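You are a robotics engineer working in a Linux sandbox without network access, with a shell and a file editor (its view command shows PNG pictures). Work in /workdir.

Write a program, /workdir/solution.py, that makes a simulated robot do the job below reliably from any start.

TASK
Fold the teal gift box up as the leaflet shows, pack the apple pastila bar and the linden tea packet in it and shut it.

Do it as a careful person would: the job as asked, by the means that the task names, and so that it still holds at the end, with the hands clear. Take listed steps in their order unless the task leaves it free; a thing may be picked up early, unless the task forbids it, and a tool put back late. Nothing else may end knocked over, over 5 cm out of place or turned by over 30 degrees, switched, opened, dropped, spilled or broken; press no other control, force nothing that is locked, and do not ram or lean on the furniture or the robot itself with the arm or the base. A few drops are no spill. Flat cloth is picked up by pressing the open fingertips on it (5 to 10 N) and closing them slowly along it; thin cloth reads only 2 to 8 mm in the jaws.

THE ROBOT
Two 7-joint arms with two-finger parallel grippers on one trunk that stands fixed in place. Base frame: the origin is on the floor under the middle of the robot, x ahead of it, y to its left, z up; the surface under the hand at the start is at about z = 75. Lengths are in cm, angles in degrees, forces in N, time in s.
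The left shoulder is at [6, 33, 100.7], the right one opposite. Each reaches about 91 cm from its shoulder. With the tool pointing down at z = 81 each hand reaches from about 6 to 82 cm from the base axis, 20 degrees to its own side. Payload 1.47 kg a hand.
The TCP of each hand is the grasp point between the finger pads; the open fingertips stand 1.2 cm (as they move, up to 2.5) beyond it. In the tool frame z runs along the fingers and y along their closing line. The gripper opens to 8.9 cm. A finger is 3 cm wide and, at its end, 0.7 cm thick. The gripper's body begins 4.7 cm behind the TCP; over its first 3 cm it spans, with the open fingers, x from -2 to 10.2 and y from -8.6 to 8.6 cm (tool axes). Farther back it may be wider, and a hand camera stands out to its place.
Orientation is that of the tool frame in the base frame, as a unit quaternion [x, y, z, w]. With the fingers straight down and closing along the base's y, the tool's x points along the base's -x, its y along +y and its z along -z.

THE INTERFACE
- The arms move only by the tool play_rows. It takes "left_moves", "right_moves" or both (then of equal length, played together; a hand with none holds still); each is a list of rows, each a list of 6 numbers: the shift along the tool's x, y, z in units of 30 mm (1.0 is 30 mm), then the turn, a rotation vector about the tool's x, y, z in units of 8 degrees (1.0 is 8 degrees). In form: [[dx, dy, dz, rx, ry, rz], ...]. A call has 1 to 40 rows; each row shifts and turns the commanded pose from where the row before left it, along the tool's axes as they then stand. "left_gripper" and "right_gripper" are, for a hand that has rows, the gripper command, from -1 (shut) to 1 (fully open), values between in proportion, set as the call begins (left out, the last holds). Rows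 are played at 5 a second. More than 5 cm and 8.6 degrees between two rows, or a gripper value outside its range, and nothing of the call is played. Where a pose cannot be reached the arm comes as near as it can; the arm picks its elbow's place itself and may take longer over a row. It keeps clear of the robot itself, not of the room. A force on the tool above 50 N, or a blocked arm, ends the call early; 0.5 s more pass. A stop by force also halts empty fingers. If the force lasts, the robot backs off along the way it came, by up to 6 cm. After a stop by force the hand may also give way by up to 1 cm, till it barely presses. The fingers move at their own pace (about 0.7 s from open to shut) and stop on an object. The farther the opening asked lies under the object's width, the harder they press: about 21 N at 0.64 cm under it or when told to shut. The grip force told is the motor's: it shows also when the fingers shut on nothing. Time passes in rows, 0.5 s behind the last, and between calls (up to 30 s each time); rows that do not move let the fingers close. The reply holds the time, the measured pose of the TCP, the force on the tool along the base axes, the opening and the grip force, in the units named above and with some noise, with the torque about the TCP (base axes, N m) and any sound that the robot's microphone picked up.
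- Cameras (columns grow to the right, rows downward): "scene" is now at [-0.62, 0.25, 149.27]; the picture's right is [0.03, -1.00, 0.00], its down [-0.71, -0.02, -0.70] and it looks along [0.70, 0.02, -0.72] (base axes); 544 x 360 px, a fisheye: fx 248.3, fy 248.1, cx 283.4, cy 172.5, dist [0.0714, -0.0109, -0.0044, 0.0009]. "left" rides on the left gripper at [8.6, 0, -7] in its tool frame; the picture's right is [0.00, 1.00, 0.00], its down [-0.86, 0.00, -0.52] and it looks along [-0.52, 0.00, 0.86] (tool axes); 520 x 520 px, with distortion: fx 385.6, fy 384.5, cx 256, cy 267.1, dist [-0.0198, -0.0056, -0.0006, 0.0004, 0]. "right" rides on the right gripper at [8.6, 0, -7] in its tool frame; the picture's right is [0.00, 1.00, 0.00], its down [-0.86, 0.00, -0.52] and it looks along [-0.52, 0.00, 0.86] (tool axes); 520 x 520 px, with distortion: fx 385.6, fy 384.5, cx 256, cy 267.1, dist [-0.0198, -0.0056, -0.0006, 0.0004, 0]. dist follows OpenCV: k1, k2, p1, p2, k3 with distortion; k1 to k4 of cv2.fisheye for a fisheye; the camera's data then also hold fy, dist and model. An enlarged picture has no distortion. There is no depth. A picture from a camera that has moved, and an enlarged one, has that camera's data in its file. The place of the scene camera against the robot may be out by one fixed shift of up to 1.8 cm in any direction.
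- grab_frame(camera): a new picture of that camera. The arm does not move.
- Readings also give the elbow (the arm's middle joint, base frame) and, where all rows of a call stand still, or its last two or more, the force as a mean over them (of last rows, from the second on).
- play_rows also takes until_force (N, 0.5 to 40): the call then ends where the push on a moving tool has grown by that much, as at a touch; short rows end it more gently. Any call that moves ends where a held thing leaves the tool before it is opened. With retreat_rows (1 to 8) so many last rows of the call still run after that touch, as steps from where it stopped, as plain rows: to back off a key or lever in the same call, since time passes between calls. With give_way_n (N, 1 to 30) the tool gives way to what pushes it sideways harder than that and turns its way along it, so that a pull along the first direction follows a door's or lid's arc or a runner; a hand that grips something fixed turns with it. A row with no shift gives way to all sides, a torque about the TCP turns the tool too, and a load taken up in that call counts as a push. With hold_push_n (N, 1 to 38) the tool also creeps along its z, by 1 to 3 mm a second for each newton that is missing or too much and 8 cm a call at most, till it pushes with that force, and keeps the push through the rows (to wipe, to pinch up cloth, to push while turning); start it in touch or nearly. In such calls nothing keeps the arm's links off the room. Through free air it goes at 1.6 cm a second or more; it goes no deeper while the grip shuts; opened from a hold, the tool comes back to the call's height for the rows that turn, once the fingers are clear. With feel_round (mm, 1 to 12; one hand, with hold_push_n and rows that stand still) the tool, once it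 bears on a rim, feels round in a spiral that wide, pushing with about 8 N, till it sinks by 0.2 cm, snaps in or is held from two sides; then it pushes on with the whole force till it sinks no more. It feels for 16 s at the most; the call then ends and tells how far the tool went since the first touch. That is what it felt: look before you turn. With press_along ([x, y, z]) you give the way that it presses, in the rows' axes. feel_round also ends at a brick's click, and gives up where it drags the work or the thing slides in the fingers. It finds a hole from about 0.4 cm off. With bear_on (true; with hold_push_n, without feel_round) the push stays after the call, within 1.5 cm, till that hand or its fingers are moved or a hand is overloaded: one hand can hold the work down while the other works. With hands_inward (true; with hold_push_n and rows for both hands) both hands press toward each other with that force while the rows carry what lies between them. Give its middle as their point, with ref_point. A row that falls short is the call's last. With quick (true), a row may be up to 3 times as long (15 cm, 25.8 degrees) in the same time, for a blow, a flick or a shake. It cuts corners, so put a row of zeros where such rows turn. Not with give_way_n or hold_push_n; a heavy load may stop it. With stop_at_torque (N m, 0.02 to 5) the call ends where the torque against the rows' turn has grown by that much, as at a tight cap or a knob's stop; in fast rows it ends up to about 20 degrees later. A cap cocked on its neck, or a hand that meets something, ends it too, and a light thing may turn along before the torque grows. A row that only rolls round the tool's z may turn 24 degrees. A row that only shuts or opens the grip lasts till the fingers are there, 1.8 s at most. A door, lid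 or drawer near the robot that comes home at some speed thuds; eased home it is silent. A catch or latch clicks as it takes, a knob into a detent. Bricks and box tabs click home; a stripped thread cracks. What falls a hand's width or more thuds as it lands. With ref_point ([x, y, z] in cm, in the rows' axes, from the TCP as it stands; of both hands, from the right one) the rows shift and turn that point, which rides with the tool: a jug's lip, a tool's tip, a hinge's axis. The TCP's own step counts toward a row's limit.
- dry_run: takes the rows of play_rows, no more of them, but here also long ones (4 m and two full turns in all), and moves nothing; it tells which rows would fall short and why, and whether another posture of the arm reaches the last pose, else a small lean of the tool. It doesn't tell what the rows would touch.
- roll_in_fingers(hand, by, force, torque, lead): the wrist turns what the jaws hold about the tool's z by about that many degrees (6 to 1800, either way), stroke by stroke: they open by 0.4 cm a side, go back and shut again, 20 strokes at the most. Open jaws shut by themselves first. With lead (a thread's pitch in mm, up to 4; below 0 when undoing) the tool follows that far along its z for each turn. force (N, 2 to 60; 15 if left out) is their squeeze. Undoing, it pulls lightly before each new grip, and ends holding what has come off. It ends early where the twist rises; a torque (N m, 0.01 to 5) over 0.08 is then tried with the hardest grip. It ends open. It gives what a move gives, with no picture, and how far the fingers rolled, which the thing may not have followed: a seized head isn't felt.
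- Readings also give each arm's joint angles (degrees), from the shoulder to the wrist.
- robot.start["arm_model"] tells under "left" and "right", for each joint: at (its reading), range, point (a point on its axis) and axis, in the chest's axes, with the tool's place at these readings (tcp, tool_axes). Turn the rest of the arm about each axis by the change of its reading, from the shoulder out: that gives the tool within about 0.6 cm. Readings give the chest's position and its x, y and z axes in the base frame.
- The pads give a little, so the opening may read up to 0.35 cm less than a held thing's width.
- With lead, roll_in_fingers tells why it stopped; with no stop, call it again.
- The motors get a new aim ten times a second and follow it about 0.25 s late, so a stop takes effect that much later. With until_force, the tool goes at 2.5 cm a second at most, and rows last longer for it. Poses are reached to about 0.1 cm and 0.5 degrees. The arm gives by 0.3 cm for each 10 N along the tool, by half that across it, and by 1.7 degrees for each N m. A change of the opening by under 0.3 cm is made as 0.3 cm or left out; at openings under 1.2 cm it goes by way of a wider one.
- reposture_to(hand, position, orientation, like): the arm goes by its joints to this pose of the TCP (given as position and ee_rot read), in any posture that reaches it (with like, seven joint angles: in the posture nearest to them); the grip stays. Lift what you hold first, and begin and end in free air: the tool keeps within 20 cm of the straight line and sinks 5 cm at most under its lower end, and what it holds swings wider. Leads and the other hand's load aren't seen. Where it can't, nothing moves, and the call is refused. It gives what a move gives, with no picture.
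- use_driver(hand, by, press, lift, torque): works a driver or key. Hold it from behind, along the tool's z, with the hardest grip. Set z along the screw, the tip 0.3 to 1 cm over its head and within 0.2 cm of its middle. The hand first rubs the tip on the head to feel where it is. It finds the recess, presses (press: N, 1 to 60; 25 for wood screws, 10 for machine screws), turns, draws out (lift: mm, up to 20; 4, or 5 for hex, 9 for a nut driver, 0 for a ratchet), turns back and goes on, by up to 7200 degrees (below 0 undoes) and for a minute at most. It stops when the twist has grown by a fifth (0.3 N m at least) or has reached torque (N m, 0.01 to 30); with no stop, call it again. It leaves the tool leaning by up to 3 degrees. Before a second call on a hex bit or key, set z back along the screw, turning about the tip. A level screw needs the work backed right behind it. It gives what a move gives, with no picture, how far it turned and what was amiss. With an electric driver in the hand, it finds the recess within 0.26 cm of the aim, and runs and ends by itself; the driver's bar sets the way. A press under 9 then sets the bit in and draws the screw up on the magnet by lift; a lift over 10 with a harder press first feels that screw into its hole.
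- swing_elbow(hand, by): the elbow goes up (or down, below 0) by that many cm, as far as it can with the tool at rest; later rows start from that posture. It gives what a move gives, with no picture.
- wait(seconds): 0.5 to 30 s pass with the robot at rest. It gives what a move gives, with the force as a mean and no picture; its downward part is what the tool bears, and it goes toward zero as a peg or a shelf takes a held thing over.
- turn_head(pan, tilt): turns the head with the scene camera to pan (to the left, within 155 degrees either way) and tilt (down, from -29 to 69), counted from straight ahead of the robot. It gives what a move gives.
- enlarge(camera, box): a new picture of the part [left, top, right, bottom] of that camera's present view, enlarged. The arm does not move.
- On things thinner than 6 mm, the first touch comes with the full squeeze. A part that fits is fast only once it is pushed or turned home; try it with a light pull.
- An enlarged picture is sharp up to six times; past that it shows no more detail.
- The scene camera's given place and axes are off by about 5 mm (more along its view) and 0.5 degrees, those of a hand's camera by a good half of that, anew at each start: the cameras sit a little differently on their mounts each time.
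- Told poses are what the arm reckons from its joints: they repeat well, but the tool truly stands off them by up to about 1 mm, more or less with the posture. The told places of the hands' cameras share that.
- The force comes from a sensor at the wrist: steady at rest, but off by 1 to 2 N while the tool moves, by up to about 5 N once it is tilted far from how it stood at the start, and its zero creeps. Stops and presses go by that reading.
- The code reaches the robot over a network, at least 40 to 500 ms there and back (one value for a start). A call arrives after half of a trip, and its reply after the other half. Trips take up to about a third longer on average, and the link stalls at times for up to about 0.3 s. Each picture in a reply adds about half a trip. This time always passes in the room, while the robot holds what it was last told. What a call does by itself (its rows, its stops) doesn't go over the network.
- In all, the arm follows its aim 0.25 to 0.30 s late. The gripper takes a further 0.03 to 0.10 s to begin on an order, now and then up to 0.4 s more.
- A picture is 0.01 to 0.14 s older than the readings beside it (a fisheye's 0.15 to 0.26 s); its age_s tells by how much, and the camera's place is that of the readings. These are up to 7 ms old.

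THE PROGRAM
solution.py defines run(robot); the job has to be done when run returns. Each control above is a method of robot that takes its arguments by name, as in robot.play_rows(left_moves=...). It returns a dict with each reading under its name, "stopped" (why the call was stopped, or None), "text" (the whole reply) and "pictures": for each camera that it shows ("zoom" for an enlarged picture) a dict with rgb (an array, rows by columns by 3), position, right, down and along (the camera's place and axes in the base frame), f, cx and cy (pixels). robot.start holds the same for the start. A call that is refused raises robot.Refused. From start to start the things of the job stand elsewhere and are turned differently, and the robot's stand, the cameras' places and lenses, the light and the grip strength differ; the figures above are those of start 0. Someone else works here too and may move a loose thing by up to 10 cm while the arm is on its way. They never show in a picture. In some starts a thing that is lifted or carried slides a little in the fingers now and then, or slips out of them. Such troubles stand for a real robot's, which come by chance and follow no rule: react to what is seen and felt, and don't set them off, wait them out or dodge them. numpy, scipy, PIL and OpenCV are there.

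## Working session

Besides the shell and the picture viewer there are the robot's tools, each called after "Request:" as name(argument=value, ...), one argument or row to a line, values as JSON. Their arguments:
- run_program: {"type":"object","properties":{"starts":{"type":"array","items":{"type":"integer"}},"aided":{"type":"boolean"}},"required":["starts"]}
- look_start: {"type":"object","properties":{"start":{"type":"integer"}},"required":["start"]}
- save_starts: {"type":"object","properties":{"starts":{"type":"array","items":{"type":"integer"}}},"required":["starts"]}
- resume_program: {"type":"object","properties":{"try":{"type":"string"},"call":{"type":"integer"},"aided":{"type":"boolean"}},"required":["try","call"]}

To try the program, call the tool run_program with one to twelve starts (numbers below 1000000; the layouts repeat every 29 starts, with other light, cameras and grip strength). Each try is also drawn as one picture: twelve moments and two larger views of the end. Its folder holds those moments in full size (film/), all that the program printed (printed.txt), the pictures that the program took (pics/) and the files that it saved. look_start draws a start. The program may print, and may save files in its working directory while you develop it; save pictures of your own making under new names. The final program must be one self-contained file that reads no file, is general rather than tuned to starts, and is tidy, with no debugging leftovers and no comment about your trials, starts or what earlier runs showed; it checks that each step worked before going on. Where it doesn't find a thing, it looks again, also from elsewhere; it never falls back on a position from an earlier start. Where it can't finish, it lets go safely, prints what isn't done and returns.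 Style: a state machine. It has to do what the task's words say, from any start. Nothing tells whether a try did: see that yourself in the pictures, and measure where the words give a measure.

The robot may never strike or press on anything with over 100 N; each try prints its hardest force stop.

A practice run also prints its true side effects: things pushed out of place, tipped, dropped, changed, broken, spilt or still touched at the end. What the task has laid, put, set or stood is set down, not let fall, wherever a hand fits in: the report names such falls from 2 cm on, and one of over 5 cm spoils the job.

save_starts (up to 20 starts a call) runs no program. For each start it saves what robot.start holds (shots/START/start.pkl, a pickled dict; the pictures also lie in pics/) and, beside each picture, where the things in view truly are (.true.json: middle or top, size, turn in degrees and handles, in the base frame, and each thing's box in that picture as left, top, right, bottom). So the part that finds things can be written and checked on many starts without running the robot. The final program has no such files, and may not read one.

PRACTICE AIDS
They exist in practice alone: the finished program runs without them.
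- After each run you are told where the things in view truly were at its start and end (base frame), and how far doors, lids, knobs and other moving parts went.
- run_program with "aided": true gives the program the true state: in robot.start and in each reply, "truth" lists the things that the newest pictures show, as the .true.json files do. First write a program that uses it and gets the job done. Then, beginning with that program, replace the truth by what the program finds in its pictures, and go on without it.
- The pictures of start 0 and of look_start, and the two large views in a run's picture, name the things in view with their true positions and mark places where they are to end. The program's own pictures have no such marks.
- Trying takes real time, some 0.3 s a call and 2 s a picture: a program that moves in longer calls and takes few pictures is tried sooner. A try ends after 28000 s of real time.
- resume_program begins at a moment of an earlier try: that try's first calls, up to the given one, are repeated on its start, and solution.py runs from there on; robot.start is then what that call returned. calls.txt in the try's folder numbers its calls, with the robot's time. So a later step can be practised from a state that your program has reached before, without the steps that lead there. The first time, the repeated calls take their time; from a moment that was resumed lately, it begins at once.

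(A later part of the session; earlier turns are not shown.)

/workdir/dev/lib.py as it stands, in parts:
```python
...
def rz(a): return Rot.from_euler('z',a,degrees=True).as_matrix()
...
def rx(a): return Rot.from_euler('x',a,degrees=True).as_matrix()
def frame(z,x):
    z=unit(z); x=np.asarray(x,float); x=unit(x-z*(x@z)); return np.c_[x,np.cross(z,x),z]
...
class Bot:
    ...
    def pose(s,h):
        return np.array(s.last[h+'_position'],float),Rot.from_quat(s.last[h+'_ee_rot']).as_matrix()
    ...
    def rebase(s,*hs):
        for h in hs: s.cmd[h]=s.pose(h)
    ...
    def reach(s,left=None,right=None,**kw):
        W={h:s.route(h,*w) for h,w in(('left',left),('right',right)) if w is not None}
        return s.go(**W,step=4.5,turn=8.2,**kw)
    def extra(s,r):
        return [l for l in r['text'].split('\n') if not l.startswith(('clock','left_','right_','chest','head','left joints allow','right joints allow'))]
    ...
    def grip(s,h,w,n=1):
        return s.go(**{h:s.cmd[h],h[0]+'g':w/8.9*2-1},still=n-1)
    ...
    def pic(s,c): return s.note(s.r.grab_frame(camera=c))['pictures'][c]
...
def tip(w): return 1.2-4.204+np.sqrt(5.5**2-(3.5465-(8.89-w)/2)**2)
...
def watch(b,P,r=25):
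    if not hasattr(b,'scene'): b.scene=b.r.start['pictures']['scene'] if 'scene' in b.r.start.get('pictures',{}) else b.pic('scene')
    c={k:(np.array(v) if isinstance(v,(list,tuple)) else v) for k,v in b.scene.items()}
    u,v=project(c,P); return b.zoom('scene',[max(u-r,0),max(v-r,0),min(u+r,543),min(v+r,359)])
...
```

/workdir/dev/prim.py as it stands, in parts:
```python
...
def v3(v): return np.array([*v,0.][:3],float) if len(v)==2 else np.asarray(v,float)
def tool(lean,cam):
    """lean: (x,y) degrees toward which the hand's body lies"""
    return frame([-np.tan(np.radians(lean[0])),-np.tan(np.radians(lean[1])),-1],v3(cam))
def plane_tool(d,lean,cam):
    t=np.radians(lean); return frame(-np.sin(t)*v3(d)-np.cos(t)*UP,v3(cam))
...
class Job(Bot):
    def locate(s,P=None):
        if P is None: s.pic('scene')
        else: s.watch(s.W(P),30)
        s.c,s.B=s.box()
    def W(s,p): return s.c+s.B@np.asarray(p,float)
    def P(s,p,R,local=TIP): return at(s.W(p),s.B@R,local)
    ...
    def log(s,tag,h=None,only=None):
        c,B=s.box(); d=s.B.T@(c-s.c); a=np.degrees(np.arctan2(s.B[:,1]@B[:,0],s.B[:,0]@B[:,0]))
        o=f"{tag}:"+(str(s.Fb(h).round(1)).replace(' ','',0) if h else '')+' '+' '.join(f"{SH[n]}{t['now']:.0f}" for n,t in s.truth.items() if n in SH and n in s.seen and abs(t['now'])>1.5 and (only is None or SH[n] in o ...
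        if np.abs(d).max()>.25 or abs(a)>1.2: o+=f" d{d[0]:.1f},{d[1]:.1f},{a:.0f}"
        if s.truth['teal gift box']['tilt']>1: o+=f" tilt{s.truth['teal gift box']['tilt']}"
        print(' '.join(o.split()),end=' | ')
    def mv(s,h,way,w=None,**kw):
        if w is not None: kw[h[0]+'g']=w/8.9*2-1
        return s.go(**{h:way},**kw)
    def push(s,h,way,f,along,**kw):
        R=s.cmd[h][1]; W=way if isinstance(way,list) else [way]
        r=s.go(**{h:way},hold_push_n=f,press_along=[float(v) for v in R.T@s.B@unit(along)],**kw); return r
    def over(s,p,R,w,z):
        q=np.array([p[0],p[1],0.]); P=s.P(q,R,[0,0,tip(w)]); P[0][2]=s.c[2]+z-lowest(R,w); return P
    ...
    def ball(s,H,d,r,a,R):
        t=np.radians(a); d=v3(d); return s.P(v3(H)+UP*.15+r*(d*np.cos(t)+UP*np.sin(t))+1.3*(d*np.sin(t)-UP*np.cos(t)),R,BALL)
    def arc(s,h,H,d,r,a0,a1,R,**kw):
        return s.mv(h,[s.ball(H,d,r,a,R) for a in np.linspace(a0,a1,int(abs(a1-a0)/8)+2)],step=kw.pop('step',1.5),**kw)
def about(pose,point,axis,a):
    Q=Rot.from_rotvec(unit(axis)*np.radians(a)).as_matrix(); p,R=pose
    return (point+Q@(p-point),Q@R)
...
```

```bash
cd /workdir
cat > dev/steps.py <<'E'
from prim import *
ITEM={'bar':('apple pastila bar',4.0),'tea':('linden tea packet',5.2)}
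def item(b,k):
    t=b.truth[ITEM[k][0]]; return np.array(t['centre'],float),t['yaw']
def down(yaw,h):
    R=min((frame([0,0,-1],rz(yaw+a)[:,0]) for a in(0,180)),key=lambda R:-R[0,0]); return R
def pick(b,h,k):
    c,yaw=item(b,k); w=ITEM[k][1]; R=down(yaw,h); p=np.array([*c[:2],75.3+tip(w)])
    b.reach(**{h:(p+UP*8,R),h[0]+'g':(w+2.5)/8.9*2-1}); b.mv(h,(p,R),step=2); b.grip(h,w-.35,4)
    print('pick',k,b.last[h+'_gripper_width'],b.last[h+'_grasp_force'],end=' | '); b.mv(h,(p+UP*3,R)); return p,R
def shift(b,h,k,xy):
    p,R=pick(b,h,k); q=np.array([*xy,p[2]]); b.mv(h,[(q+UP*3,R),(q+UP*.1,R)]); b.grip(h,ITEM[k][1]+2,3); b.rise(h,8)
def handle(b,h,x,cam,lean=0,a=88,w=4):
    R=rx(90-a)@tool((lean,0),cam); t=np.radians(a); u=np.array([0,-np.cos(t),np.sin(t)]); p=v3((x,-5.4))+UP*.15+u*3.9
    b.reach(**{h:b.P(p+u*5,R),h[0]+'g':w/8.9*2-1}); b.mv(h,b.P(p,R),step=2); b.grip(h,0,4)
def back(b,K,F,cam):
    H=v3((0,-5.4))+UP*.15; HB=(0,5.4); d=(0,1)
    b.turn(F,H,(-1,0),-55,still=2)
    R=plane_tool(d,55,cam)
    b.reach(**{K:b.P((0,31,6),R,BALL),K[0]+'g':-1}); b.mv(K,[b.P((0,31,1.6),R,BALL),b.P((0,25,1.6),R,BALL)],step=1.5); b.log('in',K)
    b.turn(F,H,(-1,0),50,still=2); b.log('back',F)
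    b.grip(F,4,3); b.rise(F,5); b.locate([0,0,0]); b.log('free')
    R0=tool((0,-6),cam); P=b.over((0,-.8),R0,0,.8)
    b.mv(F,(P[0]+UP*9,P[1]),w=0); b.mv(F,P,step=2); b.push(F,P,20,-UP,still=6,bear_on=True); b.locate([0,0,0]); b.watch(b.W([0,14,5]),22); b.log('held',F)
    b.arc(K,HB,d,19,9,78,R,step=2); b.log(78,K)
    b.mv(K,[b.ball(HB,d,r,a,R) for r,a in((14,74),(9,70),(4.8,65))],step=1.5); b.log('down',K)
    R=plane_tool(d,45,cam)
    b.arc(K,HB,d,4.8,65,104,R,still=2); b.log(104,K); b.arc(K,HB,d,4.8,104,52,R); b.log('rel',K); print()
    b.rise(F,12); b.locate([0,0,0]); handle(b,F,0,cam,a=84); b.turn(F,H,(-1,0),-14); b.locate([0,0,0]); b.watch(b.W([0,8,5]),22)
    for a0,a1 in((52,100),(100,125),(125,140),(140,150),(150,157)): b.arc(K,HB,d,4.8,a0,a1,R,still=2); b.log(a1,K)
    b.r.wait(seconds=10)
    b.arc(K,HB,d,4.8,157,70,R); b.log('rest',F); b.turn(F,H,(-1,0),20)
    b.mv(K,b.P((0,20,5),R,BALL)); b.park(K)
E
cat > solution.py <<'E'
import sys,os
sys.path.insert(0,'/workdir/dev')
from steps import *
def run(robot):
    b=Job(robot); K,F='left','right'; cam=(1,0)
    b.locate(); b.rise(F,8); b.pic('scene')
    b.truth.setdefault('linden tea packet',dict(centre=[53.2,-26.8,75.9],yaw=124))
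    shift(b,K,'bar',(52,45)); shift(b,F,'tea',(53,-40)); print()
    b.locate([0,0,0]); handle(b,F,0,cam,a=84); b.turn(F,v3((0,-5.4))+UP*.15,(-1,0),6)
    back(b,K,F,cam)
E
```

```text
(no output)
```

Request:
resume_program(
  try="runs/033_start17",
  call=47,
  aided=true,
)

```text
start 17: the program crashed; ended at 173 s after 51 calls; force stops 0; side effects: gift front is still touched; gift back is still touched; gift flap is still touched; picture: runs/036_start17/film.png
truly, at the start (base frame, cm): teal gift box middle [52.0, -4.1, 75.1], turned 12.0 degrees; apple pastila bar middle [50.9, 31.6, 75.9], turned -148.0 degrees; teal gift box inside top [52.0, -3.7, 75.3], turned 12.0 degrees; linden tea packet middle [53.2, -26.8, 75.9], turned 124.0 degrees; teal gift box left front ear middle [43.1, -14.5, 75.1], turned to -0.0 degrees (shut 90.0, open 0.0); teal gift box lid middle [48.6, 12.5, 75.1], turned to -0.0 degrees (shut 90.0, open 0.0); teal gift box left lid wing middle [38.8, 10.5, 75.1], turned to 0.0 degrees (shut 90.0, open 0.0); teal gift box tuck flap middle [47.0, 20.4, 75.1], turned to -0.0 degrees (shut 90.0, open 0.0); teal gift box left wall top middle [36.9, -7.2, 75.1], turned to 0.0 degrees (shut 90.0, open 0.0); teal gift box left outer wall middle [40.3, -6.5, 75.1], turned to -0.0 degrees (shut 90.0, open 0.0); teal gift box left inner wall middle [33.5, -7.9, 75.1], turned to 0.0 degrees (shut 90.0, open 0.0); teal gift box back wall middle [50.3, 4.3, 75.1], turned to -0.0 degrees (shut 90.0, open 0.0); teal gift box front wall middle [53.7, -12.4, 75.1], turned to 0.0 degrees (shut 90.0, open 0.0); teal gift box left back ear middle [39.7, 2.0, 75.1], turned to 0.0 degrees (shut 90.0, open 0.0); teal gift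 box right lid wing middle [58.5, 14.5, 75.1], turned to 0.0 degrees (shut 90.0, open 0.0); teal gift box right back ear middle [61.0, 6.3, 75.1], turned to 0.0 degrees (shut 90.0, open 0.0)
truly, at the end (base frame, cm): teal gift box middle [53.7, -10.2, 75.9], turned 17.0 degrees; apple pastila bar middle [51.9, 45.1, 75.9], turned -148.0 degrees; teal gift box inside top [53.6, -9.8, 76.1], turned 17.0 degrees; linden tea packet middle [53.0, -40.0, 75.9], turned 124.0 degrees; teal gift box back wall middle [52.7, -6.8, 79.2], turned to 117.9 degrees (shut 90.0, open 0.0); teal gift box front wall middle [55.4, -15.7, 78.2], turned to 89.8 degrees (shut 90.0, open 0.0); teal gift box lid middle [54.0, -11.0, 86.3], turned to -5.5 degrees (shut 90.0, open 0.0); teal gift box left back ear middle [42.3, -9.9, 79.0], turned to 0.2 degrees (shut 90.0, open 0.0); teal gift box right front ear middle [65.9, -12.6, 78.1], turned to -5.1 degrees (shut 90.0, open 0.0); teal gift box right back ear middle [63.0, -3.5, 79.0], turned to 0.2 degrees (shut 90.0, open 0.0); teal gift box left front ear middle [45.1, -19.1, 78.1], turned to -5.1 degrees (shut 90.0, open 0.0); teal gift box tuck flap middle [55.2, -14.8, 93.2], turned to -1.3 degrees (shut 90.0, open 0.0); teal gift box right lid wing middle [63.6, -8.1, 86.3], turned to 0.2 degrees (shut 90.0, open 0.0); teal gift box left lid wing middle [44.4, -14.0, 86.3], turned to 0.3 degrees (shut 90.0, open 0.0); teal gift box left outer wall middle [42.3, -13.7, 75.9], turned to 1.1 degrees (shut 90.0, open 0.0); teal gift box right outer wall middle [65.2, -6.6, 75.9], turned to 0.4 degrees (shut 90.0, open 0.0)
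truly, parts that move: teal gift box left front ear turns from 90 (shut) to 0 (open) degrees: -0 at the start, -5.1 to -0 on the way, -5.1 at the end; teal gift box lid turns from 90 (shut) to 0 (open) degrees: -0 at the start, -5.5 to 11 on the way, -5.5 at the end; teal gift box left lid wing turns from 90 (shut) to 0 (open) degrees: 0 at the start, 0 to 0.3 on the way, 0.3 at the end; teal gift box tuck flap turns from 90 (shut) to 0 (open) degrees: -0 at the start, -1.3 to 3.2 on the way, -1.3 at the end; teal gift box left wall top turns from 90 (shut) to 0 (open) degrees: 0 at the start, -0.1 to 0 on the way, -0.1 at the end; teal gift box left outer wall turns from 90 (shut) to 0 (open) degrees: -0 at the start, -0.1 to 1.1 on the way, 1.1 at the end; teal gift box left inner wall turns from 90 (shut) to 0 (open) degrees: 0 at the start, 0 to 0 on the way, -0 at the end; teal gift box back wall turns from 90 (shut) to 0 (open) degrees: -0 at the start, -0.2 to 117.9 on the way, 117.9 at the end
pick bar 4.01 17.1 | pick tea 5.16 7.0 | 
in:[0.8 5.5 0.9] F43 Rfe-4 Lfe-4 d0.1,-0.6,-0 tilt8 | back:[-0.3 -4.6 0.8] F89 Rfe-5 Lfe-5 B4 lid5 d0.1,-0.6,-0 tilt2 | free: F80 Rfe-5 Lfe-5 B2 lid2 tilt5 | held:[-5.8 -0.9 14.9] F80 Rfe-5 Lfe-5 B6 lid5 | 78:[ 0.7 0.7 -0.1] F80 Rfe-5 Lfe-5 B68 lid11 T3 d0.2,-0.5,-0 | down:[-0.2 0.5 0.3] F80 Rfe-5 Lfe-5 B63 lid5 d0.2,-0.5,-0 | 104:[ 0.9 3.3 -1.5] F80 Rfe-5 Lfe-5 B94 d0.2,-0.5,-0 | rel:[0.7 0.1 0.3] F80 Rfe-5 Lfe-5 B66 lid2 d0.2,-0.5,-0 | 
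100:[-0.5 3.3 1.7] F86 Rfe-5 Lfe-5 B75 d-0.0,-0.4,-0 tilt15 | 125:[-1.4 10.1 3.9] F88 Rfe-5 Lfe-5 B109 d0.1,-1.1,-0 tilt15 | 140:[-1.3 15.9 4.6] F88 Rfe-5 Lfe-5 B115 lid-4 d0.2,-1.8,-1 tilt12 |   ! left err [-0.13  1.19 -0.25] []
SHORT t 172.9 | l [51.75 -4.04 79.43] F [-6.6 16.8  3.5] w 0.0 g 21.5 | r [ 55.74 -16.28  81.31] F [  5.7 -14.2   1.5] w 0.67 g 27.5
[ 31.9  27.7   4.4 118.   97.5  22.8 -37. ]
Traceback (most recent call last):
  File "solution.py", line 10, in run
    back(b,K,F,cam)
    ~~~~^^^^^^^^^^^
  File "/workdir/dev/steps.py", line 30, in back
    for a0,a1 in((52,100),(100,125),(125,140),(140,150),(150,157)): b.arc(K,HB,d,4.8,a0,a1,R,still=2); b.log(a1,K)
                                                                    ~~~~~^^^^^^^^^^^^^^^^^^^^^^^^^^^^
  File "/workdir/dev/prim.py", line 64, in arc
    return s.mv(h,[s.ball(H,d,r,a,R) for a in np.linspace(a0,a1,int(abs(a1-a0)/8)+2)],step=kw.pop('step',1.5),**kw)
           ~~~~^^^^^^^^^^^^^^^^^^^^^^^^^^^^^^^^^^^^^^^^^^^^^^^^^^^^^^^^^^^^^^^^^^^^^^^^^^^^^^^^^^^^^^^^^^^^^^^^^^^^
  File "/workdir/dev/prim.py", line 30, in mv
    return s.go(**{h:way},**kw)
           ~~~~^^^^^^^^^^^^^^^^
  File "/workdir/dev/lib.py", line 60, in go
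    if not r['stopped'] and e>1 and 'hold_push_n' not in kw and 'give_way_n' not in kw: s.show('SHORT'); print(s.q(h)); raise RuntimeError('short')
                                                                                                                        ^^^^^^^^^^^^^^^^^^^^^^^^^^^
RuntimeError: short
```

```bash
cd /workdir; sed -n 48,72p runs/036_start17/calls.txt | awk '{printf "%s:%s:%s ", $1,$2,$4}'; python - <<'E'
s=open('dev/steps.py').read()
i=s.index('def back(')
s=s[:i]+'''def back(b,K,F,cam):
    H=v3((0,-5.4))+UP*.15; HB=(0,5.4); d=(0,1)
    b.turn(F,H,(-1,0),-53); P=b.cmd[F]; b.mv(F,(P[0]+UP*4.5,P[1]),still=2); b.log('up',F)
    R=plane_tool(d,55,cam)
    b.reach(**{K:b.P((0,31,5),R,BALL),K[0]+'g':-1}); b.mv(K,[b.P((0,31,1.6),R,BALL),b.P((0,23.5,1.6),R,BALL)],step=1.5); b.log('in',K)
    b.mv(F,P); b.turn(F,H,(-1,0),38,still=2); b.log('back',F)
    b.grip(F,4,3); b.rise(F,5,-b.cmd[F][1][:,2]); b.locate([0,0,0]); b.log('free')
    R0=tool((0,-5),cam); P=b.over((0,-1.6),R0,0,.8)
    b.mv(F,(P[0]+UP*10,P[1]),w=0); b.mv(F,P,step=2); b.push(F,P,8,-UP,still=4); b.log('press',F); b.rise(F,.01)
    for i in range(3):
        p,Q=b.cmd[F]; c=p+Q@TIP
        b.push(F,[about((p,Q),c,b.B[:,0],a) for a in (4.5,9)],8,-UP)
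    b.push(F,b.cmd[F],25,-UP,still=6,bear_on=True); b.log('held',F); b.locate([0,0,0]); b.watch(b.W([0,14,5]),22); print(b.B.T@(b.pose(F)[0]+b.pose(F)[1]@TIP-b.c))
    b.arc(K,HB,d,18.3,9,78,R,step=2); b.log(78,K)
    b.mv(K,[b.ball(HB,d,r,a,R) for r,a in((14,74),(9,70),(5.2,68))],step=1.5); b.log('down',K)
    R=plane_tool(d,45,cam)
    for a0,a1 in((68,100),(100,125),(125,140),(140,150),(150,160)): b.arc(K,HB,d,4.8,a0,a1,R,still=2); b.log(a1,K)
    b.r.wait(seconds=10)
    b.arc(K,HB,d,4.8,160,70,R); b.log('rest',F)
    b.mv(K,b.P((0,20,3),plane_tool(d,55,cam),BALL)); b.mv(K,b.P((0,26,8),R,BALL)); b.park(K)
    p,Q=b.pose(F); b.push(F,[about((p,Q),p+Q@TIP,b.B[:,0],-a) for a in (8,16,24)],5,-UP); b.rise(F,12); b.locate([0,0,0]); b.log('end')
'''
open('dev/steps.py','w').write(s)
E
cat > solution.py <<'E'
import sys,os
sys.path.insert(0,'/workdir/dev')
from steps import *
def run(robot):
    b=Job(robot); K,F='left','right'; cam=(1,0)
    b.locate(); b.locate([0,0,0]); b.rebase(F)
    back(b,K,F,cam)
E
```

```text
48:92.2:grab_frame 49:94.0:play_rows 50:94.0:grab_frame 51:96.2:play_rows 52:97.7:play_rows 53:99.3:play_rows 54:100.2:play_rows 55:102.2:play_rows 56:103.8:play_rows 57:105.4:play_rows 58:108.3:play_rows 59:109.7:play_rows 60:111.4:play_rows 61:112.2:play_rows 62:114.1:play_rows 63:115.8:play_rows 64:117.4:play_rows 65:117.5:grab_frame 66:117.7:enlarge 67:120.6:play_rows 68:121.9:play_rows 69:123.7:play_rows 70:124.8:play_rows 71:128.0:play_rows 72:130.6:play_rows 
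```

Request:
resume_program(
  try="runs/036_start17",
  call=70,
  aided=true,
)

```text
start 17: the program crashed; ended at 164 s after 26 calls; force stops 1, the hardest at 50 N; side effects: gift lid is still touched; gift flap is still touched; picture: runs/037_start17/film.png
truly, at the start (base frame, cm): teal gift box middle [52.0, -4.1, 75.1], turned 12.0 degrees; apple pastila bar middle [50.9, 31.6, 75.9], turned -148.0 degrees; teal gift box inside top [52.0, -3.7, 75.3], turned 12.0 degrees; linden tea packet middle [53.2, -26.8, 75.9], turned 124.0 degrees; teal gift box left front ear middle [43.1, -14.5, 75.1], turned to -0.0 degrees (shut 90.0, open 0.0); teal gift box lid middle [48.6, 12.5, 75.1], turned to -0.0 degrees (shut 90.0, open 0.0); teal gift box left lid wing middle [38.8, 10.5, 75.1], turned to 0.0 degrees (shut 90.0, open 0.0); teal gift box tuck flap middle [47.0, 20.4, 75.1], turned to -0.0 degrees (shut 90.0, open 0.0); teal gift box left wall top middle [36.9, -7.2, 75.1], turned to 0.0 degrees (shut 90.0, open 0.0); teal gift box left outer wall middle [40.3, -6.5, 75.1], turned to -0.0 degrees (shut 90.0, open 0.0); teal gift box left inner wall middle [33.5, -7.9, 75.1], turned to 0.0 degrees (shut 90.0, open 0.0); teal gift box back wall middle [50.3, 4.3, 75.1], turned to -0.0 degrees (shut 90.0, open 0.0); teal gift box front wall middle [53.7, -12.4, 75.1], turned to 0.0 degrees (shut 90.0, open 0.0); teal gift box left back ear middle [39.7, 2.0, 75.1], turned to 0.0 degrees (shut 90.0, open 0.0); teal gift box right lid wing middle [58.5, 14.5, 75.1], turned to 0.0 degrees (shut 90.0, open 0.0); teal gift box right back ear middle [61.0, 6.3, 75.1], turned to 0.0 degrees (shut 90.0, open 0.0)
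truly, at the end (base frame, cm): teal gift box middle [54.9, -21.7, 76.5], turned 8.0 degrees; apple pastila bar middle [51.9, 45.1, 75.9], turned -148.0 degrees; teal gift box inside top [54.9, -21.3, 76.5], turned 8.0 degrees; linden tea packet middle [53.0, -40.0, 75.9], turned 124.0 degrees; teal gift box tuck flap middle [52.1, -1.1, 83.8], turned to 41.1 degrees (shut 90.0, open 0.0); teal gift box back wall middle [53.8, -13.4, 75.2], turned to 13.8 degrees (shut 90.0, open 0.0); teal gift box lid middle [52.8, -6.0, 78.1], turned to 34.5 degrees (shut 90.0, open 0.0); teal gift box right lid wing middle [62.7, -4.7, 78.1], turned to 0.2 degrees (shut 90.0, open 0.0); teal gift box right back ear middle [64.6, -12.1, 75.2], turned to 0.2 degrees (shut 90.0, open 0.0); teal gift box left lid wing middle [42.9, -7.4, 78.1], turned to 0.3 degrees (shut 90.0, open 0.0); teal gift box left back ear middle [43.0, -15.0, 75.2], turned to 0.3 degrees (shut 90.0, open 0.0); teal gift box right outer wall middle [66.8, -20.1, 76.5], turned to 1.1 degrees (shut 90.0, open 0.0); teal gift box left outer wall middle [43.0, -23.4, 76.5], turned to 1.1 degrees (shut 90.0, open 0.0); teal gift box front wall middle [55.8, -27.8, 80.8], turned to 60.1 degrees (shut 90.0, open 0.0); teal gift box right wall top middle [70.3, -19.6, 76.6], turned to -0.0 degrees (shut 90.0, open 0.0); teal gift box left wall top middle [39.6, -23.8, 76.6], turned to -0.0 degrees (shut 90.0, open 0.0)
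truly, parts that move: teal gift box left front ear turns from 90 (shut) to 0 (open) degrees: -0 at the start, -5.1 to -0 on the way, -3.7 at the end; teal gift box lid turns from 90 (shut) to 0 (open) degrees: -0 at the start, -0 to 34.7 on the way, 34.5 at the end; teal gift box left lid wing turns from 90 (shut) to 0 (open) degrees: 0 at the start, 0 to 0.3 on the way, 0.3 at the end; teal gift box tuck flap turns from 90 (shut) to 0 (open) degrees: -0 at the start, -0 to 41.1 on the way, 41.1 at the end; teal gift box left wall top turns from 90 (shut) to 0 (open) degrees: 0 at the start, 0 to 0 on the way, -0 at the end; teal gift box left outer wall turns from 90 (shut) to 0 (open) degrees: -0 at the start, -0 to 2.2 on the way, 1.1 at the end; teal gift box left inner wall turns from 90 (shut) to 0 (open) degrees: 0 at the start, 0 to 0 on the way, -0 at the end; teal gift box back wall turns from 90 (shut) to 0 (open) degrees: -0 at the start, -0.2 to 13.8 on the way, 13.8 at the end
up:[-0.5 0.2 -0.9] F40 Rfe-5 Lfe-5 tilt3 | in:[ 1. 13.6 0.6] F44 Rfe-5 Lfe-5 d0.1,-1.4,-0 tilt3 | back:[-1. -8.3 0.9] F77 Rfe-5 Lfe-5 B7 lid11 T5 d0.0,-0.9,-0 | free: F79 Rfe-5 Lfe-5 B2 lid2 T2 tilt5 | press:[-2.3 -0.1 5.1] F79 Rfe-5 Lfe-5 B6 lid5 T2 | held:[ -4.7 -11.1 20.8] F34 Rfe-3 Lfe-3 B6 lid6 T2 d0.4,0.4,0 | [ 0.21 -3.15  0.42]
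  ! left err [ -2.78  13.92 -15.53] ['stops so far: 1, the hardest at 50 N', 'stopped in row 3 (right hand): the force on the tool passed its limit at 50 N (the readings are from after the stop); the commanded pose is now the me']
78:[0.1 2.2 1.8] F39 Rfe-4 Lfe-4 B4 lid5 T15 d0.2,-0.4,-0 tilt3 | down:[0.5 5.5 5.1] F60 Rfe-6 Ro2 Lo2 B14 lid32 T32 d-1.1,-12.7,-2 tilt14 | 100:[0.6 7.2 4.9] F60 B14 lid35 T41 d-1.4,-15.1,-4 tilt14 |   ! left err [0.48 1.1  0.35] ['stops so far: 1, the hardest at 50 N']
SHORT t 163.8 | l [52.25  0.41 81.18] F [-4.  18.4 11.4] w 0.0 g 22.7 | r [ 54.41 -10.72  77.86] F [  3.  -12.8   6.8] w 0.0 g 21.6
[ 24.5  23.3   4.1 122.2  87.2  31.  -36.9]
Traceback (most recent call last):
  File "solution.py", line 7, in run
    back(b,K,F,cam)
    ~~~~^^^^^^^^^^^
  File "/workdir/dev/steps.py", line 32, in back
    for a0,a1 in((68,100),(100,125),(125,140),(140,150),(150,160)): b.arc(K,HB,d,4.8,a0,a1,R,still=2); b.log(a1,K)
                                                                    ~~~~~^^^^^^^^^^^^^^^^^^^^^^^^^^^^
  File "/workdir/dev/prim.py", line 64, in arc
    return s.mv(h,[s.ball(H,d,r,a,R) for a in np.linspace(a0,a1,int(abs(a1-a0)/8)+2)],step=kw.pop('step',1.5),**kw)
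           ~~~~^^^^^^^^^^^^^^^^^^^^^^^^^^^^^^^^^^^^^^^^^^^^^^^^^^^^^^^^^^^^^^^^^^^^^^^^^^^^^^^^^^^^^^^^^^^^^^^^^^^^
  File "/workdir/dev/prim.py", line 30, in mv
    return s.go(**{h:way},**kw)
           ~~~~^^^^^^^^^^^^^^^^
  File "/workdir/dev/lib.py", line 60, in go
    if not r['stopped'] and e>1 and 'hold_push_n' not in kw and 'give_way_n' not in kw: s.show('SHORT'); print(s.q(h)); raise RuntimeError('short')
                                                                                                                        ^^^^^^^^^^^^^^^^^^^^^^^^^^^
RuntimeError: short
```

```bash
cd /workdir
python - <<'E'
s=open('dev/steps.py').read()
i=s.index('def back(')
s=s[:i]+'''def padof(R,d,w): return [0,np.sign(R[:,1]@v3(d))*w/2,tip(w)]
def ray(H,d,r,a): t=np.radians(a); return v3(H)+UP*.15+r*(v3(d)*np.cos(t)+UP*np.sin(t))
def back(b,K,F,cam):
    H=v3((0,-5.4))+UP*.15; HB=(0,5.4); d=(0,1); w=6
    b.turn(F,H,(-1,0),-53,still=2); b.log('up',F)
    R=plane_tool(d,52,cam); pad=padof(R,d,w)
    b.reach(**{K:b.P((0,31,4),R,pad),K[0]+'g':w/8.9*2-1}); b.mv(K,[b.P((0,31,1.0),R,pad),b.P((0,25,1.0),R,pad)],step=1.5); b.log('in',K)
    b.turn(F,H,(-1,0),45,still=2); b.log('back',F)
    b.grip(F,4,3); b.rise(F,5,-b.cmd[F][1][:,2]); b.log('free'); b.locate([0,0,0])
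    R0=tool((0,-20),(0,-1)); P=b.over((0,-2.0),R0,5,.8); ax=-P[1][:,2]
    b.reach(**{F:(P[0]+ax*9,P[1]),F[0]+'g':5/8.9*2-1}); b.mv(F,P,step=2); b.push(F,P,22,-UP,still=6,bear_on=True); b.log('held',F); b.locate([0,0,0]); b.watch(b.W([0,14,5]),22)
    for a0,a1 in((4,50),(50,85),(85,108),(108,50)):
        b.mv(K,[b.P(ray(HB,d,19.3,a),R,pad) for a in np.linspace(a0,a1,8)],step=2); b.log(a1,K)
    b.mv(K,b.P(ray(HB,d,26,40),R,pad)); b.log('rel',F); print()
    R=plane_tool(d,55,cam)
    b.mv(K,[b.P((0,24,5),R,BALL),b.ball(HB,d,5.2,45,R)],w=0); b.log('near',K); b.locate([0,0,0]); b.watch(b.W([0,8,5]),22)
    b.arc(K,HB,d,5.2,45,75,R); R=plane_tool(d,45,cam)
    for a0,a1 in((80,100),(100,125),(125,140),(140,150),(150,160)): b.arc(K,HB,d,4.8,a0,a1,R,still=2); b.log(a1,K)
    b.r.wait(seconds=10)
    b.arc(K,HB,d,4.8,160,70,R); b.log('rest',F)
    b.mv(K,b.P((0,20,3),plane_tool(d,55,cam),BALL)); b.mv(K,b.P((0,26,8),R,BALL)); b.park(K)
    b.rise(F,12,ax); b.locate([0,0,0]); b.log('end')
'''
open('dev/steps.py','w').write(s)
E
```

```text
(no output)
```

Request:
resume_program(
  try="runs/036_start17",
  call=70,
  aided=true,
)

```text
start 17: the program crashed; ended at 154 s after 18 calls; force stops 0; side effects: gift is still touched; gift flap is still touched; picture: runs/038_start17/film.png
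truly, at the start (base frame, cm): teal gift box middle [52.0, -4.1, 75.1], turned 12.0 degrees; apple pastila bar middle [50.9, 31.6, 75.9], turned -148.0 degrees; teal gift box inside top [52.0, -3.7, 75.3], turned 12.0 degrees; linden tea packet middle [53.2, -26.8, 75.9], turned 124.0 degrees; teal gift box left front ear middle [43.1, -14.5, 75.1], turned to -0.0 degrees (shut 90.0, open 0.0); teal gift box lid middle [48.6, 12.5, 75.1], turned to -0.0 degrees (shut 90.0, open 0.0); teal gift box left lid wing middle [38.8, 10.5, 75.1], turned to 0.0 degrees (shut 90.0, open 0.0); teal gift box tuck flap middle [47.0, 20.4, 75.1], turned to -0.0 degrees (shut 90.0, open 0.0); teal gift box left wall top middle [36.9, -7.2, 75.1], turned to 0.0 degrees (shut 90.0, open 0.0); teal gift box left outer wall middle [40.3, -6.5, 75.1], turned to -0.0 degrees (shut 90.0, open 0.0); teal gift box left inner wall middle [33.5, -7.9, 75.1], turned to 0.0 degrees (shut 90.0, open 0.0); teal gift box back wall middle [50.3, 4.3, 75.1], turned to -0.0 degrees (shut 90.0, open 0.0); teal gift box front wall middle [53.7, -12.4, 75.1], turned to 0.0 degrees (shut 90.0, open 0.0); teal gift box left back ear middle [39.7, 2.0, 75.1], turned to 0.0 degrees (shut 90.0, open 0.0); teal gift box right lid wing middle [58.5, 14.5, 75.1], turned to 0.0 degrees (shut 90.0, open 0.0); teal gift box right back ear middle [61.0, 6.3, 75.1], turned to 0.0 degrees (shut 90.0, open 0.0)
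truly, at the end (base frame, cm): teal gift box middle [52.1, -3.5, 75.1], turned 12.0 degrees; apple pastila bar middle [51.9, 45.1, 75.9], turned -148.0 degrees; teal gift box front wall middle [53.3, -9.3, 78.2], turned to 80.5 degrees (shut 90.0, open 0.0); teal gift box tuck flap middle [51.9, -2.8, 94.1], turned to 3.1 degrees (shut 90.0, open 0.0); teal gift box back wall middle [51.1, 1.4, 78.3], turned to 96.9 degrees (shut 90.0, open 0.0); teal gift box lid middle [51.4, -0.4, 86.4], turned to 9.6 degrees (shut 90.0, open 0.0); teal gift box left front ear middle [42.7, -11.7, 78.1], turned to -5.0 degrees (shut 90.0, open 0.0); teal gift box right outer wall middle [63.8, -1.1, 75.2], turned to 0.7 degrees (shut 90.0, open 0.0); teal gift box left outer wall middle [40.3, -6.0, 75.2], turned to 0.7 degrees (shut 90.0, open 0.0); teal gift box right back ear middle [61.7, 3.6, 78.1], turned to 0.2 degrees (shut 90.0, open 0.0); teal gift box left back ear middle [40.4, -0.8, 78.1], turned to 0.3 degrees (shut 90.0, open 0.0); teal gift box right lid wing middle [61.2, 1.6, 86.5], turned to 0.2 degrees (shut 90.0, open 0.0); teal gift box left lid wing middle [41.6, -2.5, 86.4], turned to 0.3 degrees (shut 90.0, open 0.0); teal gift box right wall top middle [67.2, -0.4, 75.2], turned to -0.0 degrees (shut 90.0, open 0.0); teal gift box left wall top middle [36.9, -6.7, 75.2], turned to 0.0 degrees (shut 90.0, open 0.0); teal gift box right inner wall middle [70.6, 0.3, 75.3], turned to 0.0 degrees (shut 90.0, open 0.0)
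truly, parts that move: teal gift box left front ear turns from 90 (shut) to 0 (open) degrees: -0 at the start, -5 to -0 on the way, -5 at the end; teal gift box lid turns from 90 (shut) to 0 (open) degrees: -0 at the start, -0 to 12.5 on the way, 9.6 at the end; teal gift box left lid wing turns from 90 (shut) to 0 (open) degrees: 0 at the start, 0 to 0.3 on the way, 0.3 at the end; teal gift box tuck flap turns from 90 (shut) to 0 (open) degrees: -0 at the start, -0 to 4 on the way, 3.1 at the end; teal gift box left wall top turns from 90 (shut) to 0 (open) degrees: 0 at the start, 0 to 0 on the way, 0 at the end; teal gift box left outer wall turns from 90 (shut) to 0 (open) degrees: -0 at the start, -0 to 0.8 on the way, 0.7 at the end; teal gift box left inner wall turns from 90 (shut) to 0 (open) degrees: 0 at the start, 0 to 0 on the way, -0 at the end; teal gift box back wall turns from 90 (shut) to 0 (open) degrees: -0 at the start, -0.1 to 96.9 on the way, 96.9 at the end
up:[-0.5 -0. 0.8] F42 Rfe-4 Lfe-4 tilt5 | in:[ 0.5 -0.3 0.3] F42 Rfe-4 Lfe-4 tilt5 | back:[-0.5 -0.2 -0.1] F85 Rfe-5 Lfe-5 tilt3 | free: F81 Rfe-5 Lfe-5 tilt3 | held:[-5.6 -0.7 16.5] F80 Rfe-5 Lfe-5 B4 lid4 | 50:[-0.3 1. 0.1] F80 Rfe-5 Lfe-5 B41 lid12 T4 | 85:[0.6 0.7 0.9] F80 Rfe-5 Lfe-5 B77 lid11 T3 |   ! left err [-0.46  1.43  0.32] ['left hand out of reach, approached as far as the arm can: row 7 (row 7: the arm would meet the other arm; short by 0.4 cm and 0.0 degrees)']
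SHORT t 154.4 | l [51.77 -2.87 97.47] F [0.2 0.8 0. ] w 6.05 g 0.5 | r [52.75 -6.12 77.83] F [-5.7 -1.8 21. ] w 5.23 g 7.0
[ 24.4   6.1   5.1 121.9  73.4  37.9 -15.4]
Traceback (most recent call last):
  File "solution.py", line 7, in run
    back(b,K,F,cam)
    ~~~~^^^^^^^^^^^
  File "/workdir/dev/steps.py", line 28, in back
    b.mv(K,[b.P(ray(HB,d,19.3,a),R,pad) for a in np.linspace(a0,a1,8)],step=2); b.log(a1,K)
    ~~~~^^^^^^^^^^^^^^^^^^^^^^^^^^^^^^^^^^^^^^^^^^^^^^^^^^^^^^^^^^^^^^^^^^^^^^
  File "/workdir/dev/prim.py", line 30, in mv
    return s.go(**{h:way},**kw)
           ~~~~^^^^^^^^^^^^^^^^
  File "/workdir/dev/lib.py", line 60, in go
    if not r['stopped'] and e>1 and 'hold_push_n' not in kw and 'give_way_n' not in kw: s.show('SHORT'); print(s.q(h)); raise RuntimeError('short')
                                                                                                                        ^^^^^^^^^^^^^^^^^^^^^^^^^^^
RuntimeError: short
```

```bash
cd /workdir; python - <<'E'
s=open('dev/steps.py').read()
s=s.replace("((4,50),(50,85),(85,108),(108,50))","((4,50),(50,85),(85,98),(98,48))")
s+='''def carry(b,h,xy,yaw):
    y0=np.degrees(np.arctan2(b.B[1,0],b.B[0,0])); a=(yaw-y0+180)%360-180; n=int(abs(a)/5)+2; P=b.cmd[h]; d=np.array([*xy,75])-b.c
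    b.mv(h,[(Q[0]+d*i/n,Q[1]) for i in range(1,n+1) for Q in[about(P,b.c,UP,a*i/n)]],step=2,still=2); b.locate([0,0,0])
def ear(b,h,s,t,end=(-3,3.1)):
    P=lambda u,v,l,z=1.3:b.P((s*(8.5+u),t*(5.5-v),z),tool((s*l,0),(0,-1)))
    b.reach(**{h:P(9,-3,38,8),h[0]+'g':-1}); b.mv(h,[P(8,-3,38),P(3.3,-3,38)],step=2); b.watch(b.W([s*10,t*4,3]),14)
    for u,v,l in((3,-1,38),(2,.9,35),(.2,2.7,30),(-1.8,3.6,27),(*end,27)):
        b.mv(h,P(u,v,l),step=1,still=1); b.log(f'{u}',h,only=('F','B','Lfe','Lbe','Rfe','Rbe'))
    b.r.wait(seconds=5)
    b.mv(h,[P(-1.8,3.6,27),P(.5,3,30),P(4,2.5,35),P(6,2.5,35,6)],step=1.5); b.log('rest',h); print()
def side(b,h,g,s):
    d=(s,0); w=6.2; HS=(s*8.83,0); cam=(0,-1); m=lambda x,z:v3((s*x,0,z))
    b.turn(g,(-s*8.83,0,0),(0,-s),8,still=2); b.watch(b.W([s*14,0,3]),16); b.log('roll',g)
    R=plane_tool(d,52,cam); pad=padof(R,d,w)
    b.reach(**{h:b.P(m(25,4),R,pad),h[0]+'g':w/8.9*2-1}); b.mv(h,[b.P(m(25,1),R,pad),b.P(m(19.3,1),R,pad)],step=1.5); b.log('in',h)
    b.turn(g,(-s*8.83,0,0),(0,-s),-8); b.mv(g,(b.cmd[g][0]-UP*.25,b.cmd[g][1]),still=2); b.log('down',g)
    for a0,a1 in((5,40),(40,70),(70,90)): b.mv(h,[b.P(ray(HS,d,10.5,a),R,pad) for a in np.linspace(a0,a1,6)],step=1.5); b.log(a1,h)
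    print(); T=(s*8.5,0,6.5)
    for a0,a1 in((90,130),(130,170)): b.mv(h,[b.P(ray(T,d,4.2,a)+UP*.3,R,pad) for a in np.linspace(a0,a1,6)],step=1); b.log(a1,h)
    b.mv(h,[b.P(m(x,z),R,pad) for x,z in((7,10),(12,10.5),(19,10),(19,4.3))],step=2); b.log('rel',h); print()
def tuckin(b,h,s):
    d=(s,0); w=6.2; cam=(0,-1); m=lambda x,z:v3((s*x,0,z)); R=plane_tool(d,52,cam); pad=padof(R,d,w)
    for x in(13,11,9.1): b.mv(h,b.P(m(x,4.3),R,pad),step=1,still=1); b.log(x,h)
    for l,w,z in((35,5.8,4.3),(18,5.4,4.3),(0,4.8,4),(0,4.2,2.6),(0,3,1.8),(0,2,1.5),(0,0,1.5)):
        R=plane_tool(d,l,cam); pad=padof(R,d,max(w,1)); b.mv(h,b.P(m(9.05,z),R,pad),w=w,step=.7,turn=4,still=3); b.log(f'{l},{w}',h)
        ex=[x for x in b.extra(b.last) if 'stops so far' not in x]
        if ex: print(ex)
    print(b.last[h+'_gripper_width']); b.grip(h,3,4); b.log('open',h)
'''
open('dev/steps.py','w').write(s)
E
cat > solution.py <<'E'
import sys,os
sys.path.insert(0,'/workdir/dev')
from steps import *
def run(robot):
    b=Job(robot); K,F='left','right'; cam=(1,0)
    b.locate(); b.locate([0,0,0]); b.rebase(F)
    back(b,K,F,cam); print()
    handle(b,F,4.5,cam,lean=12,a=84); b.turn(F,v3((0,-5.4))+UP*.15,(-1,0),6)
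    carry(b,F,(52,0),-90)
    ear(b,K,-1,-1); ear(b,K,-1,1)
E
```

```text
(no output)
```

Request:
resume_program(
  try="runs/036_start17",
  call=70,
  aided=true,
)

```text
start 17: the program ran to its end; ended at 253 s after 63 calls; force stops 0; side effects: gift front is still touched; picture: runs/039_start17/film.png
truly, at the start (base frame, cm): teal gift box middle [52.0, -4.1, 75.1], turned 12.0 degrees; apple pastila bar middle [50.9, 31.6, 75.9], turned -148.0 degrees; teal gift box inside top [52.0, -3.7, 75.3], turned 12.0 degrees; linden tea packet middle [53.2, -26.8, 75.9], turned 124.0 degrees; teal gift box left front ear middle [43.1, -14.5, 75.1], turned to -0.0 degrees (shut 90.0, open 0.0); teal gift box lid middle [48.6, 12.5, 75.1], turned to -0.0 degrees (shut 90.0, open 0.0); teal gift box left lid wing middle [38.8, 10.5, 75.1], turned to 0.0 degrees (shut 90.0, open 0.0); teal gift box tuck flap middle [47.0, 20.4, 75.1], turned to -0.0 degrees (shut 90.0, open 0.0); teal gift box left wall top middle [36.9, -7.2, 75.1], turned to 0.0 degrees (shut 90.0, open 0.0); teal gift box left outer wall middle [40.3, -6.5, 75.1], turned to -0.0 degrees (shut 90.0, open 0.0); teal gift box left inner wall middle [33.5, -7.9, 75.1], turned to 0.0 degrees (shut 90.0, open 0.0); teal gift box back wall middle [50.3, 4.3, 75.1], turned to -0.0 degrees (shut 90.0, open 0.0); teal gift box front wall middle [53.7, -12.4, 75.1], turned to 0.0 degrees (shut 90.0, open 0.0); teal gift box left back ear middle [39.7, 2.0, 75.1], turned to 0.0 degrees (shut 90.0, open 0.0); teal gift box right lid wing middle [58.5, 14.5, 75.1], turned to 0.0 degrees (shut 90.0, open 0.0); teal gift box right back ear middle [61.0, 6.3, 75.1], turned to 0.0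 degrees (shut 90.0, open 0.0)
truly, at the end (base frame, cm): teal gift box middle [52.0, -0.7, 75.2], turned -90.0 degrees; apple pastila bar middle [51.9, 45.1, 75.9], turned -148.0 degrees; teal gift box inside top [52.4, -0.7, 75.3], turned -90.0 degrees; linden tea packet middle [53.0, -40.0, 75.9], turned 124.0 degrees; teal gift box front wall middle [46.6, -0.7, 78.3], turned to 89.6 degrees (shut 90.0, open 0.0); teal gift box right front ear middle [46.4, -11.6, 78.2], turned to -5.1 degrees (shut 90.0, open 0.0); teal gift box left wall top middle [52.0, 14.8, 75.2], turned to 0.0 degrees (shut 90.0, open 0.0); teal gift box left back ear middle [55.9, 7.8, 78.7], turned to 88.6 degrees (shut 90.0, open 0.0); teal gift box left inner wall middle [52.0, 18.2, 75.2], turned to -0.0 degrees (shut 90.0, open 0.0); teal gift box left outer wall middle [52.0, 11.3, 75.2], turned to 0.2 degrees (shut 90.0, open 0.0); teal gift box left lid wing middle [62.7, 9.3, 85.1], turned to 0.3 degrees (shut 90.0, open 0.0); teal gift box left front ear middle [49.0, 7.7, 78.2], turned to 92.1 degrees (shut 90.0, open 0.0); teal gift box right outer wall middle [52.0, -12.7, 75.2], turned to 0.3 degrees (shut 90.0, open 0.0); teal gift box back wall middle [58.3, -0.7, 78.2], turned to 74.2 degrees (shut 90.0, open 0.0); teal gift box right inner wall middle [52.1, -19.6, 75.2], turned to 0.0 degrees (shut 90.0, open 0.0); teal gift box lid middle [62.7, -0.7, 85.0], turned to -26.9 degrees (shut 90.0, open 0.0)
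truly, parts that move: teal gift box left front ear turns from 90 (shut) to 0 (open) degrees: -0 at the start, -5.1 to 158 on the way, 92.1 at the end; teal gift box lid turns from 90 (shut) to 0 (open) degrees: -0 at the start, -52.3 to 12.3 on the way, -26.9 at the end; teal gift box left lid wing turns from 90 (shut) to 0 (open) degrees: 0 at the start, 0 to 0.3 on the way, 0.3 at the end; teal gift box tuck flap turns from 90 (shut) to 0 (open) degrees: -0 at the start, -0 to 3.9 on the way, 1 at the end; teal gift box left wall top turns from 90 (shut) to 0 (open) degrees: 0 at the start, 0 to 0 on the way, 0 at the end; teal gift box left outer wall turns from 90 (shut) to 0 (open) degrees: -0 at the start, -0.1 to 0.9 on the way, 0.2 at the end; teal gift box left inner wall turns from 90 (shut) to 0 (open) degrees: 0 at the start, 0 to 0 on the way, -0 at the end; teal gift box back wall turns from 90 (shut) to 0 (open) degrees: -0 at the start, -0.1 to 142.4 on the way, 74.2 at the end
up:[-0.6 0.3 0.8] F42 Rfe-4 Lfe-4 tilt5 | in:[ 0.5 -0.2 0.3] F42 Rfe-4 Lfe-4 tilt5 | back:[-0.4 -0.2 0.2] F85 Rfe-5 Lfe-5 tilt3 | free: F80 Rfe-5 Lfe-5 tilt3 | held:[-6.3 0.2 16.5] F80 Rfe-5 Lfe-5 B4 lid4 | 50:[ 1. 0.5 -0.5] F80 Rfe-5 Lfe-5 B41 lid12 T4 | 85:[-0.3 0.5 0.6] F80 Rfe-5 Lfe-5 B78 lid10 T3 | 98:[0.6 0.6 0.6] F80 Rfe-5 Lfe-5 B91 lid10 T3 | 48:[ 0.3 -0.3 0.3] F80 Rfe-5 Lfe-5 B47 lid2 T2 | rel:[-7.2 -0. 21.6] F80 Rfe-5 Lfe-5 B40 | 
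near:[ 0.6 0.2 -0.2] F80 Rfe-5 Lfe-5 B59 | 100:[ 0.5 3.3 -1.4] F80 Rfe-5 Lfe-5 B97 | 125:[-0.8 6.7 2.6] F80 Rfe-5 Lfe-5 B118 lid-8 | 140:[-0.4 10.3 5.8] F80 Rfe-5 Lfe-5 B127 lid-25 d0.2,-0.5,-0 | 150:[-1.5 12.8 8.4] F81 Rfe-5 Lfe-5 B136 Rbe-3 Lbe-3 lid-41 d0.2,-0.5,-0 | 160:[-0.8 11.5 13.5] F81 Rfe-5 Lfe-5 B142 Rbe-14 Lbe-14 lid-51 d0.4,-0.9,-1 | rest:[-3. -4.8 21.7] F82 Rfe-5 Lfe-5 B85 Rbe-5 Lbe-5 lid-26 d0.4,-0.9,-1 | end: F81 Rfe-5 Lfe-5 B80 Rbe-5 Lbe-5 lid-26 | 
3:[-0.3 -0.5 0. ] F89 Rfe-5 Lfe8 B74 Rbe-5 Lbe-5 | 2:[-0.5 -1.4 0.5] F89 Rfe-5 Lfe53 B74 Rbe-5 Lbe-5 | 0.2:[-1.7 -0.4 0.3] F90 Rfe-5 Lfe102 B74 Rbe-5 Lbe-5 | -1.8:[-0.2 1.2 0.6] F90 Rfe-5 Lfe138 B74 Rbe-5 Lbe-5 | -3:[-0.2 0.8 0.5] F90 Rfe-5 Lfe158 B74 Rbe-5 Lbe-5 | rest:[0.4 0.3 0.3] F90 Rfe-5 Lfe92 B74 Rbe-5 Lbe-5 lid-27 | 
3:[-0.7 1.9 0. ] F90 Rfe-5 Lfe92 B81 Rbe-5 Lbe11 | 2:[-0.5 2. 0.4] F90 Rfe-5 Lfe92 B85 Rbe-5 Lbe55 | 0.2:[-1.3 0.4 0.3] F90 Rfe-5 Lfe92 B85 Rbe-5 Lbe99 | -1.8:[-0.3 0. 0.7] F90 Rfe-5 Lfe92 B80 Rbe-5 Lbe134 | -3:[-0.4 -0.3 1.1] F90 Rfe-5 Lfe92 B75 Rbe-5 Lbe152 | rest:[0.4 0.3 0.4] F90 Rfe-5 Lfe92 B74 Rbe-5 Lbe89 lid-27 |
```

```bash
cd /workdir; tail -1 runs/039_start17/calls.txt
cat > solution.py <<'E'
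import sys,os
sys.path.insert(0,'/workdir/dev')
from steps import *
def run(robot):
    b=Job(robot); h,g,s='left','right',-1
    b.locate(); b.locate([0,0,0]); b.rebase(g,h)
    side(b,h,g,s); b.pic('left'); tuckin(b,h,s); b.rise(h,9); b.watch(b.W([0,0,3]),25); b.pic('left'); b.log('end')
E
```

```text
133 253.2 s play_rows
```

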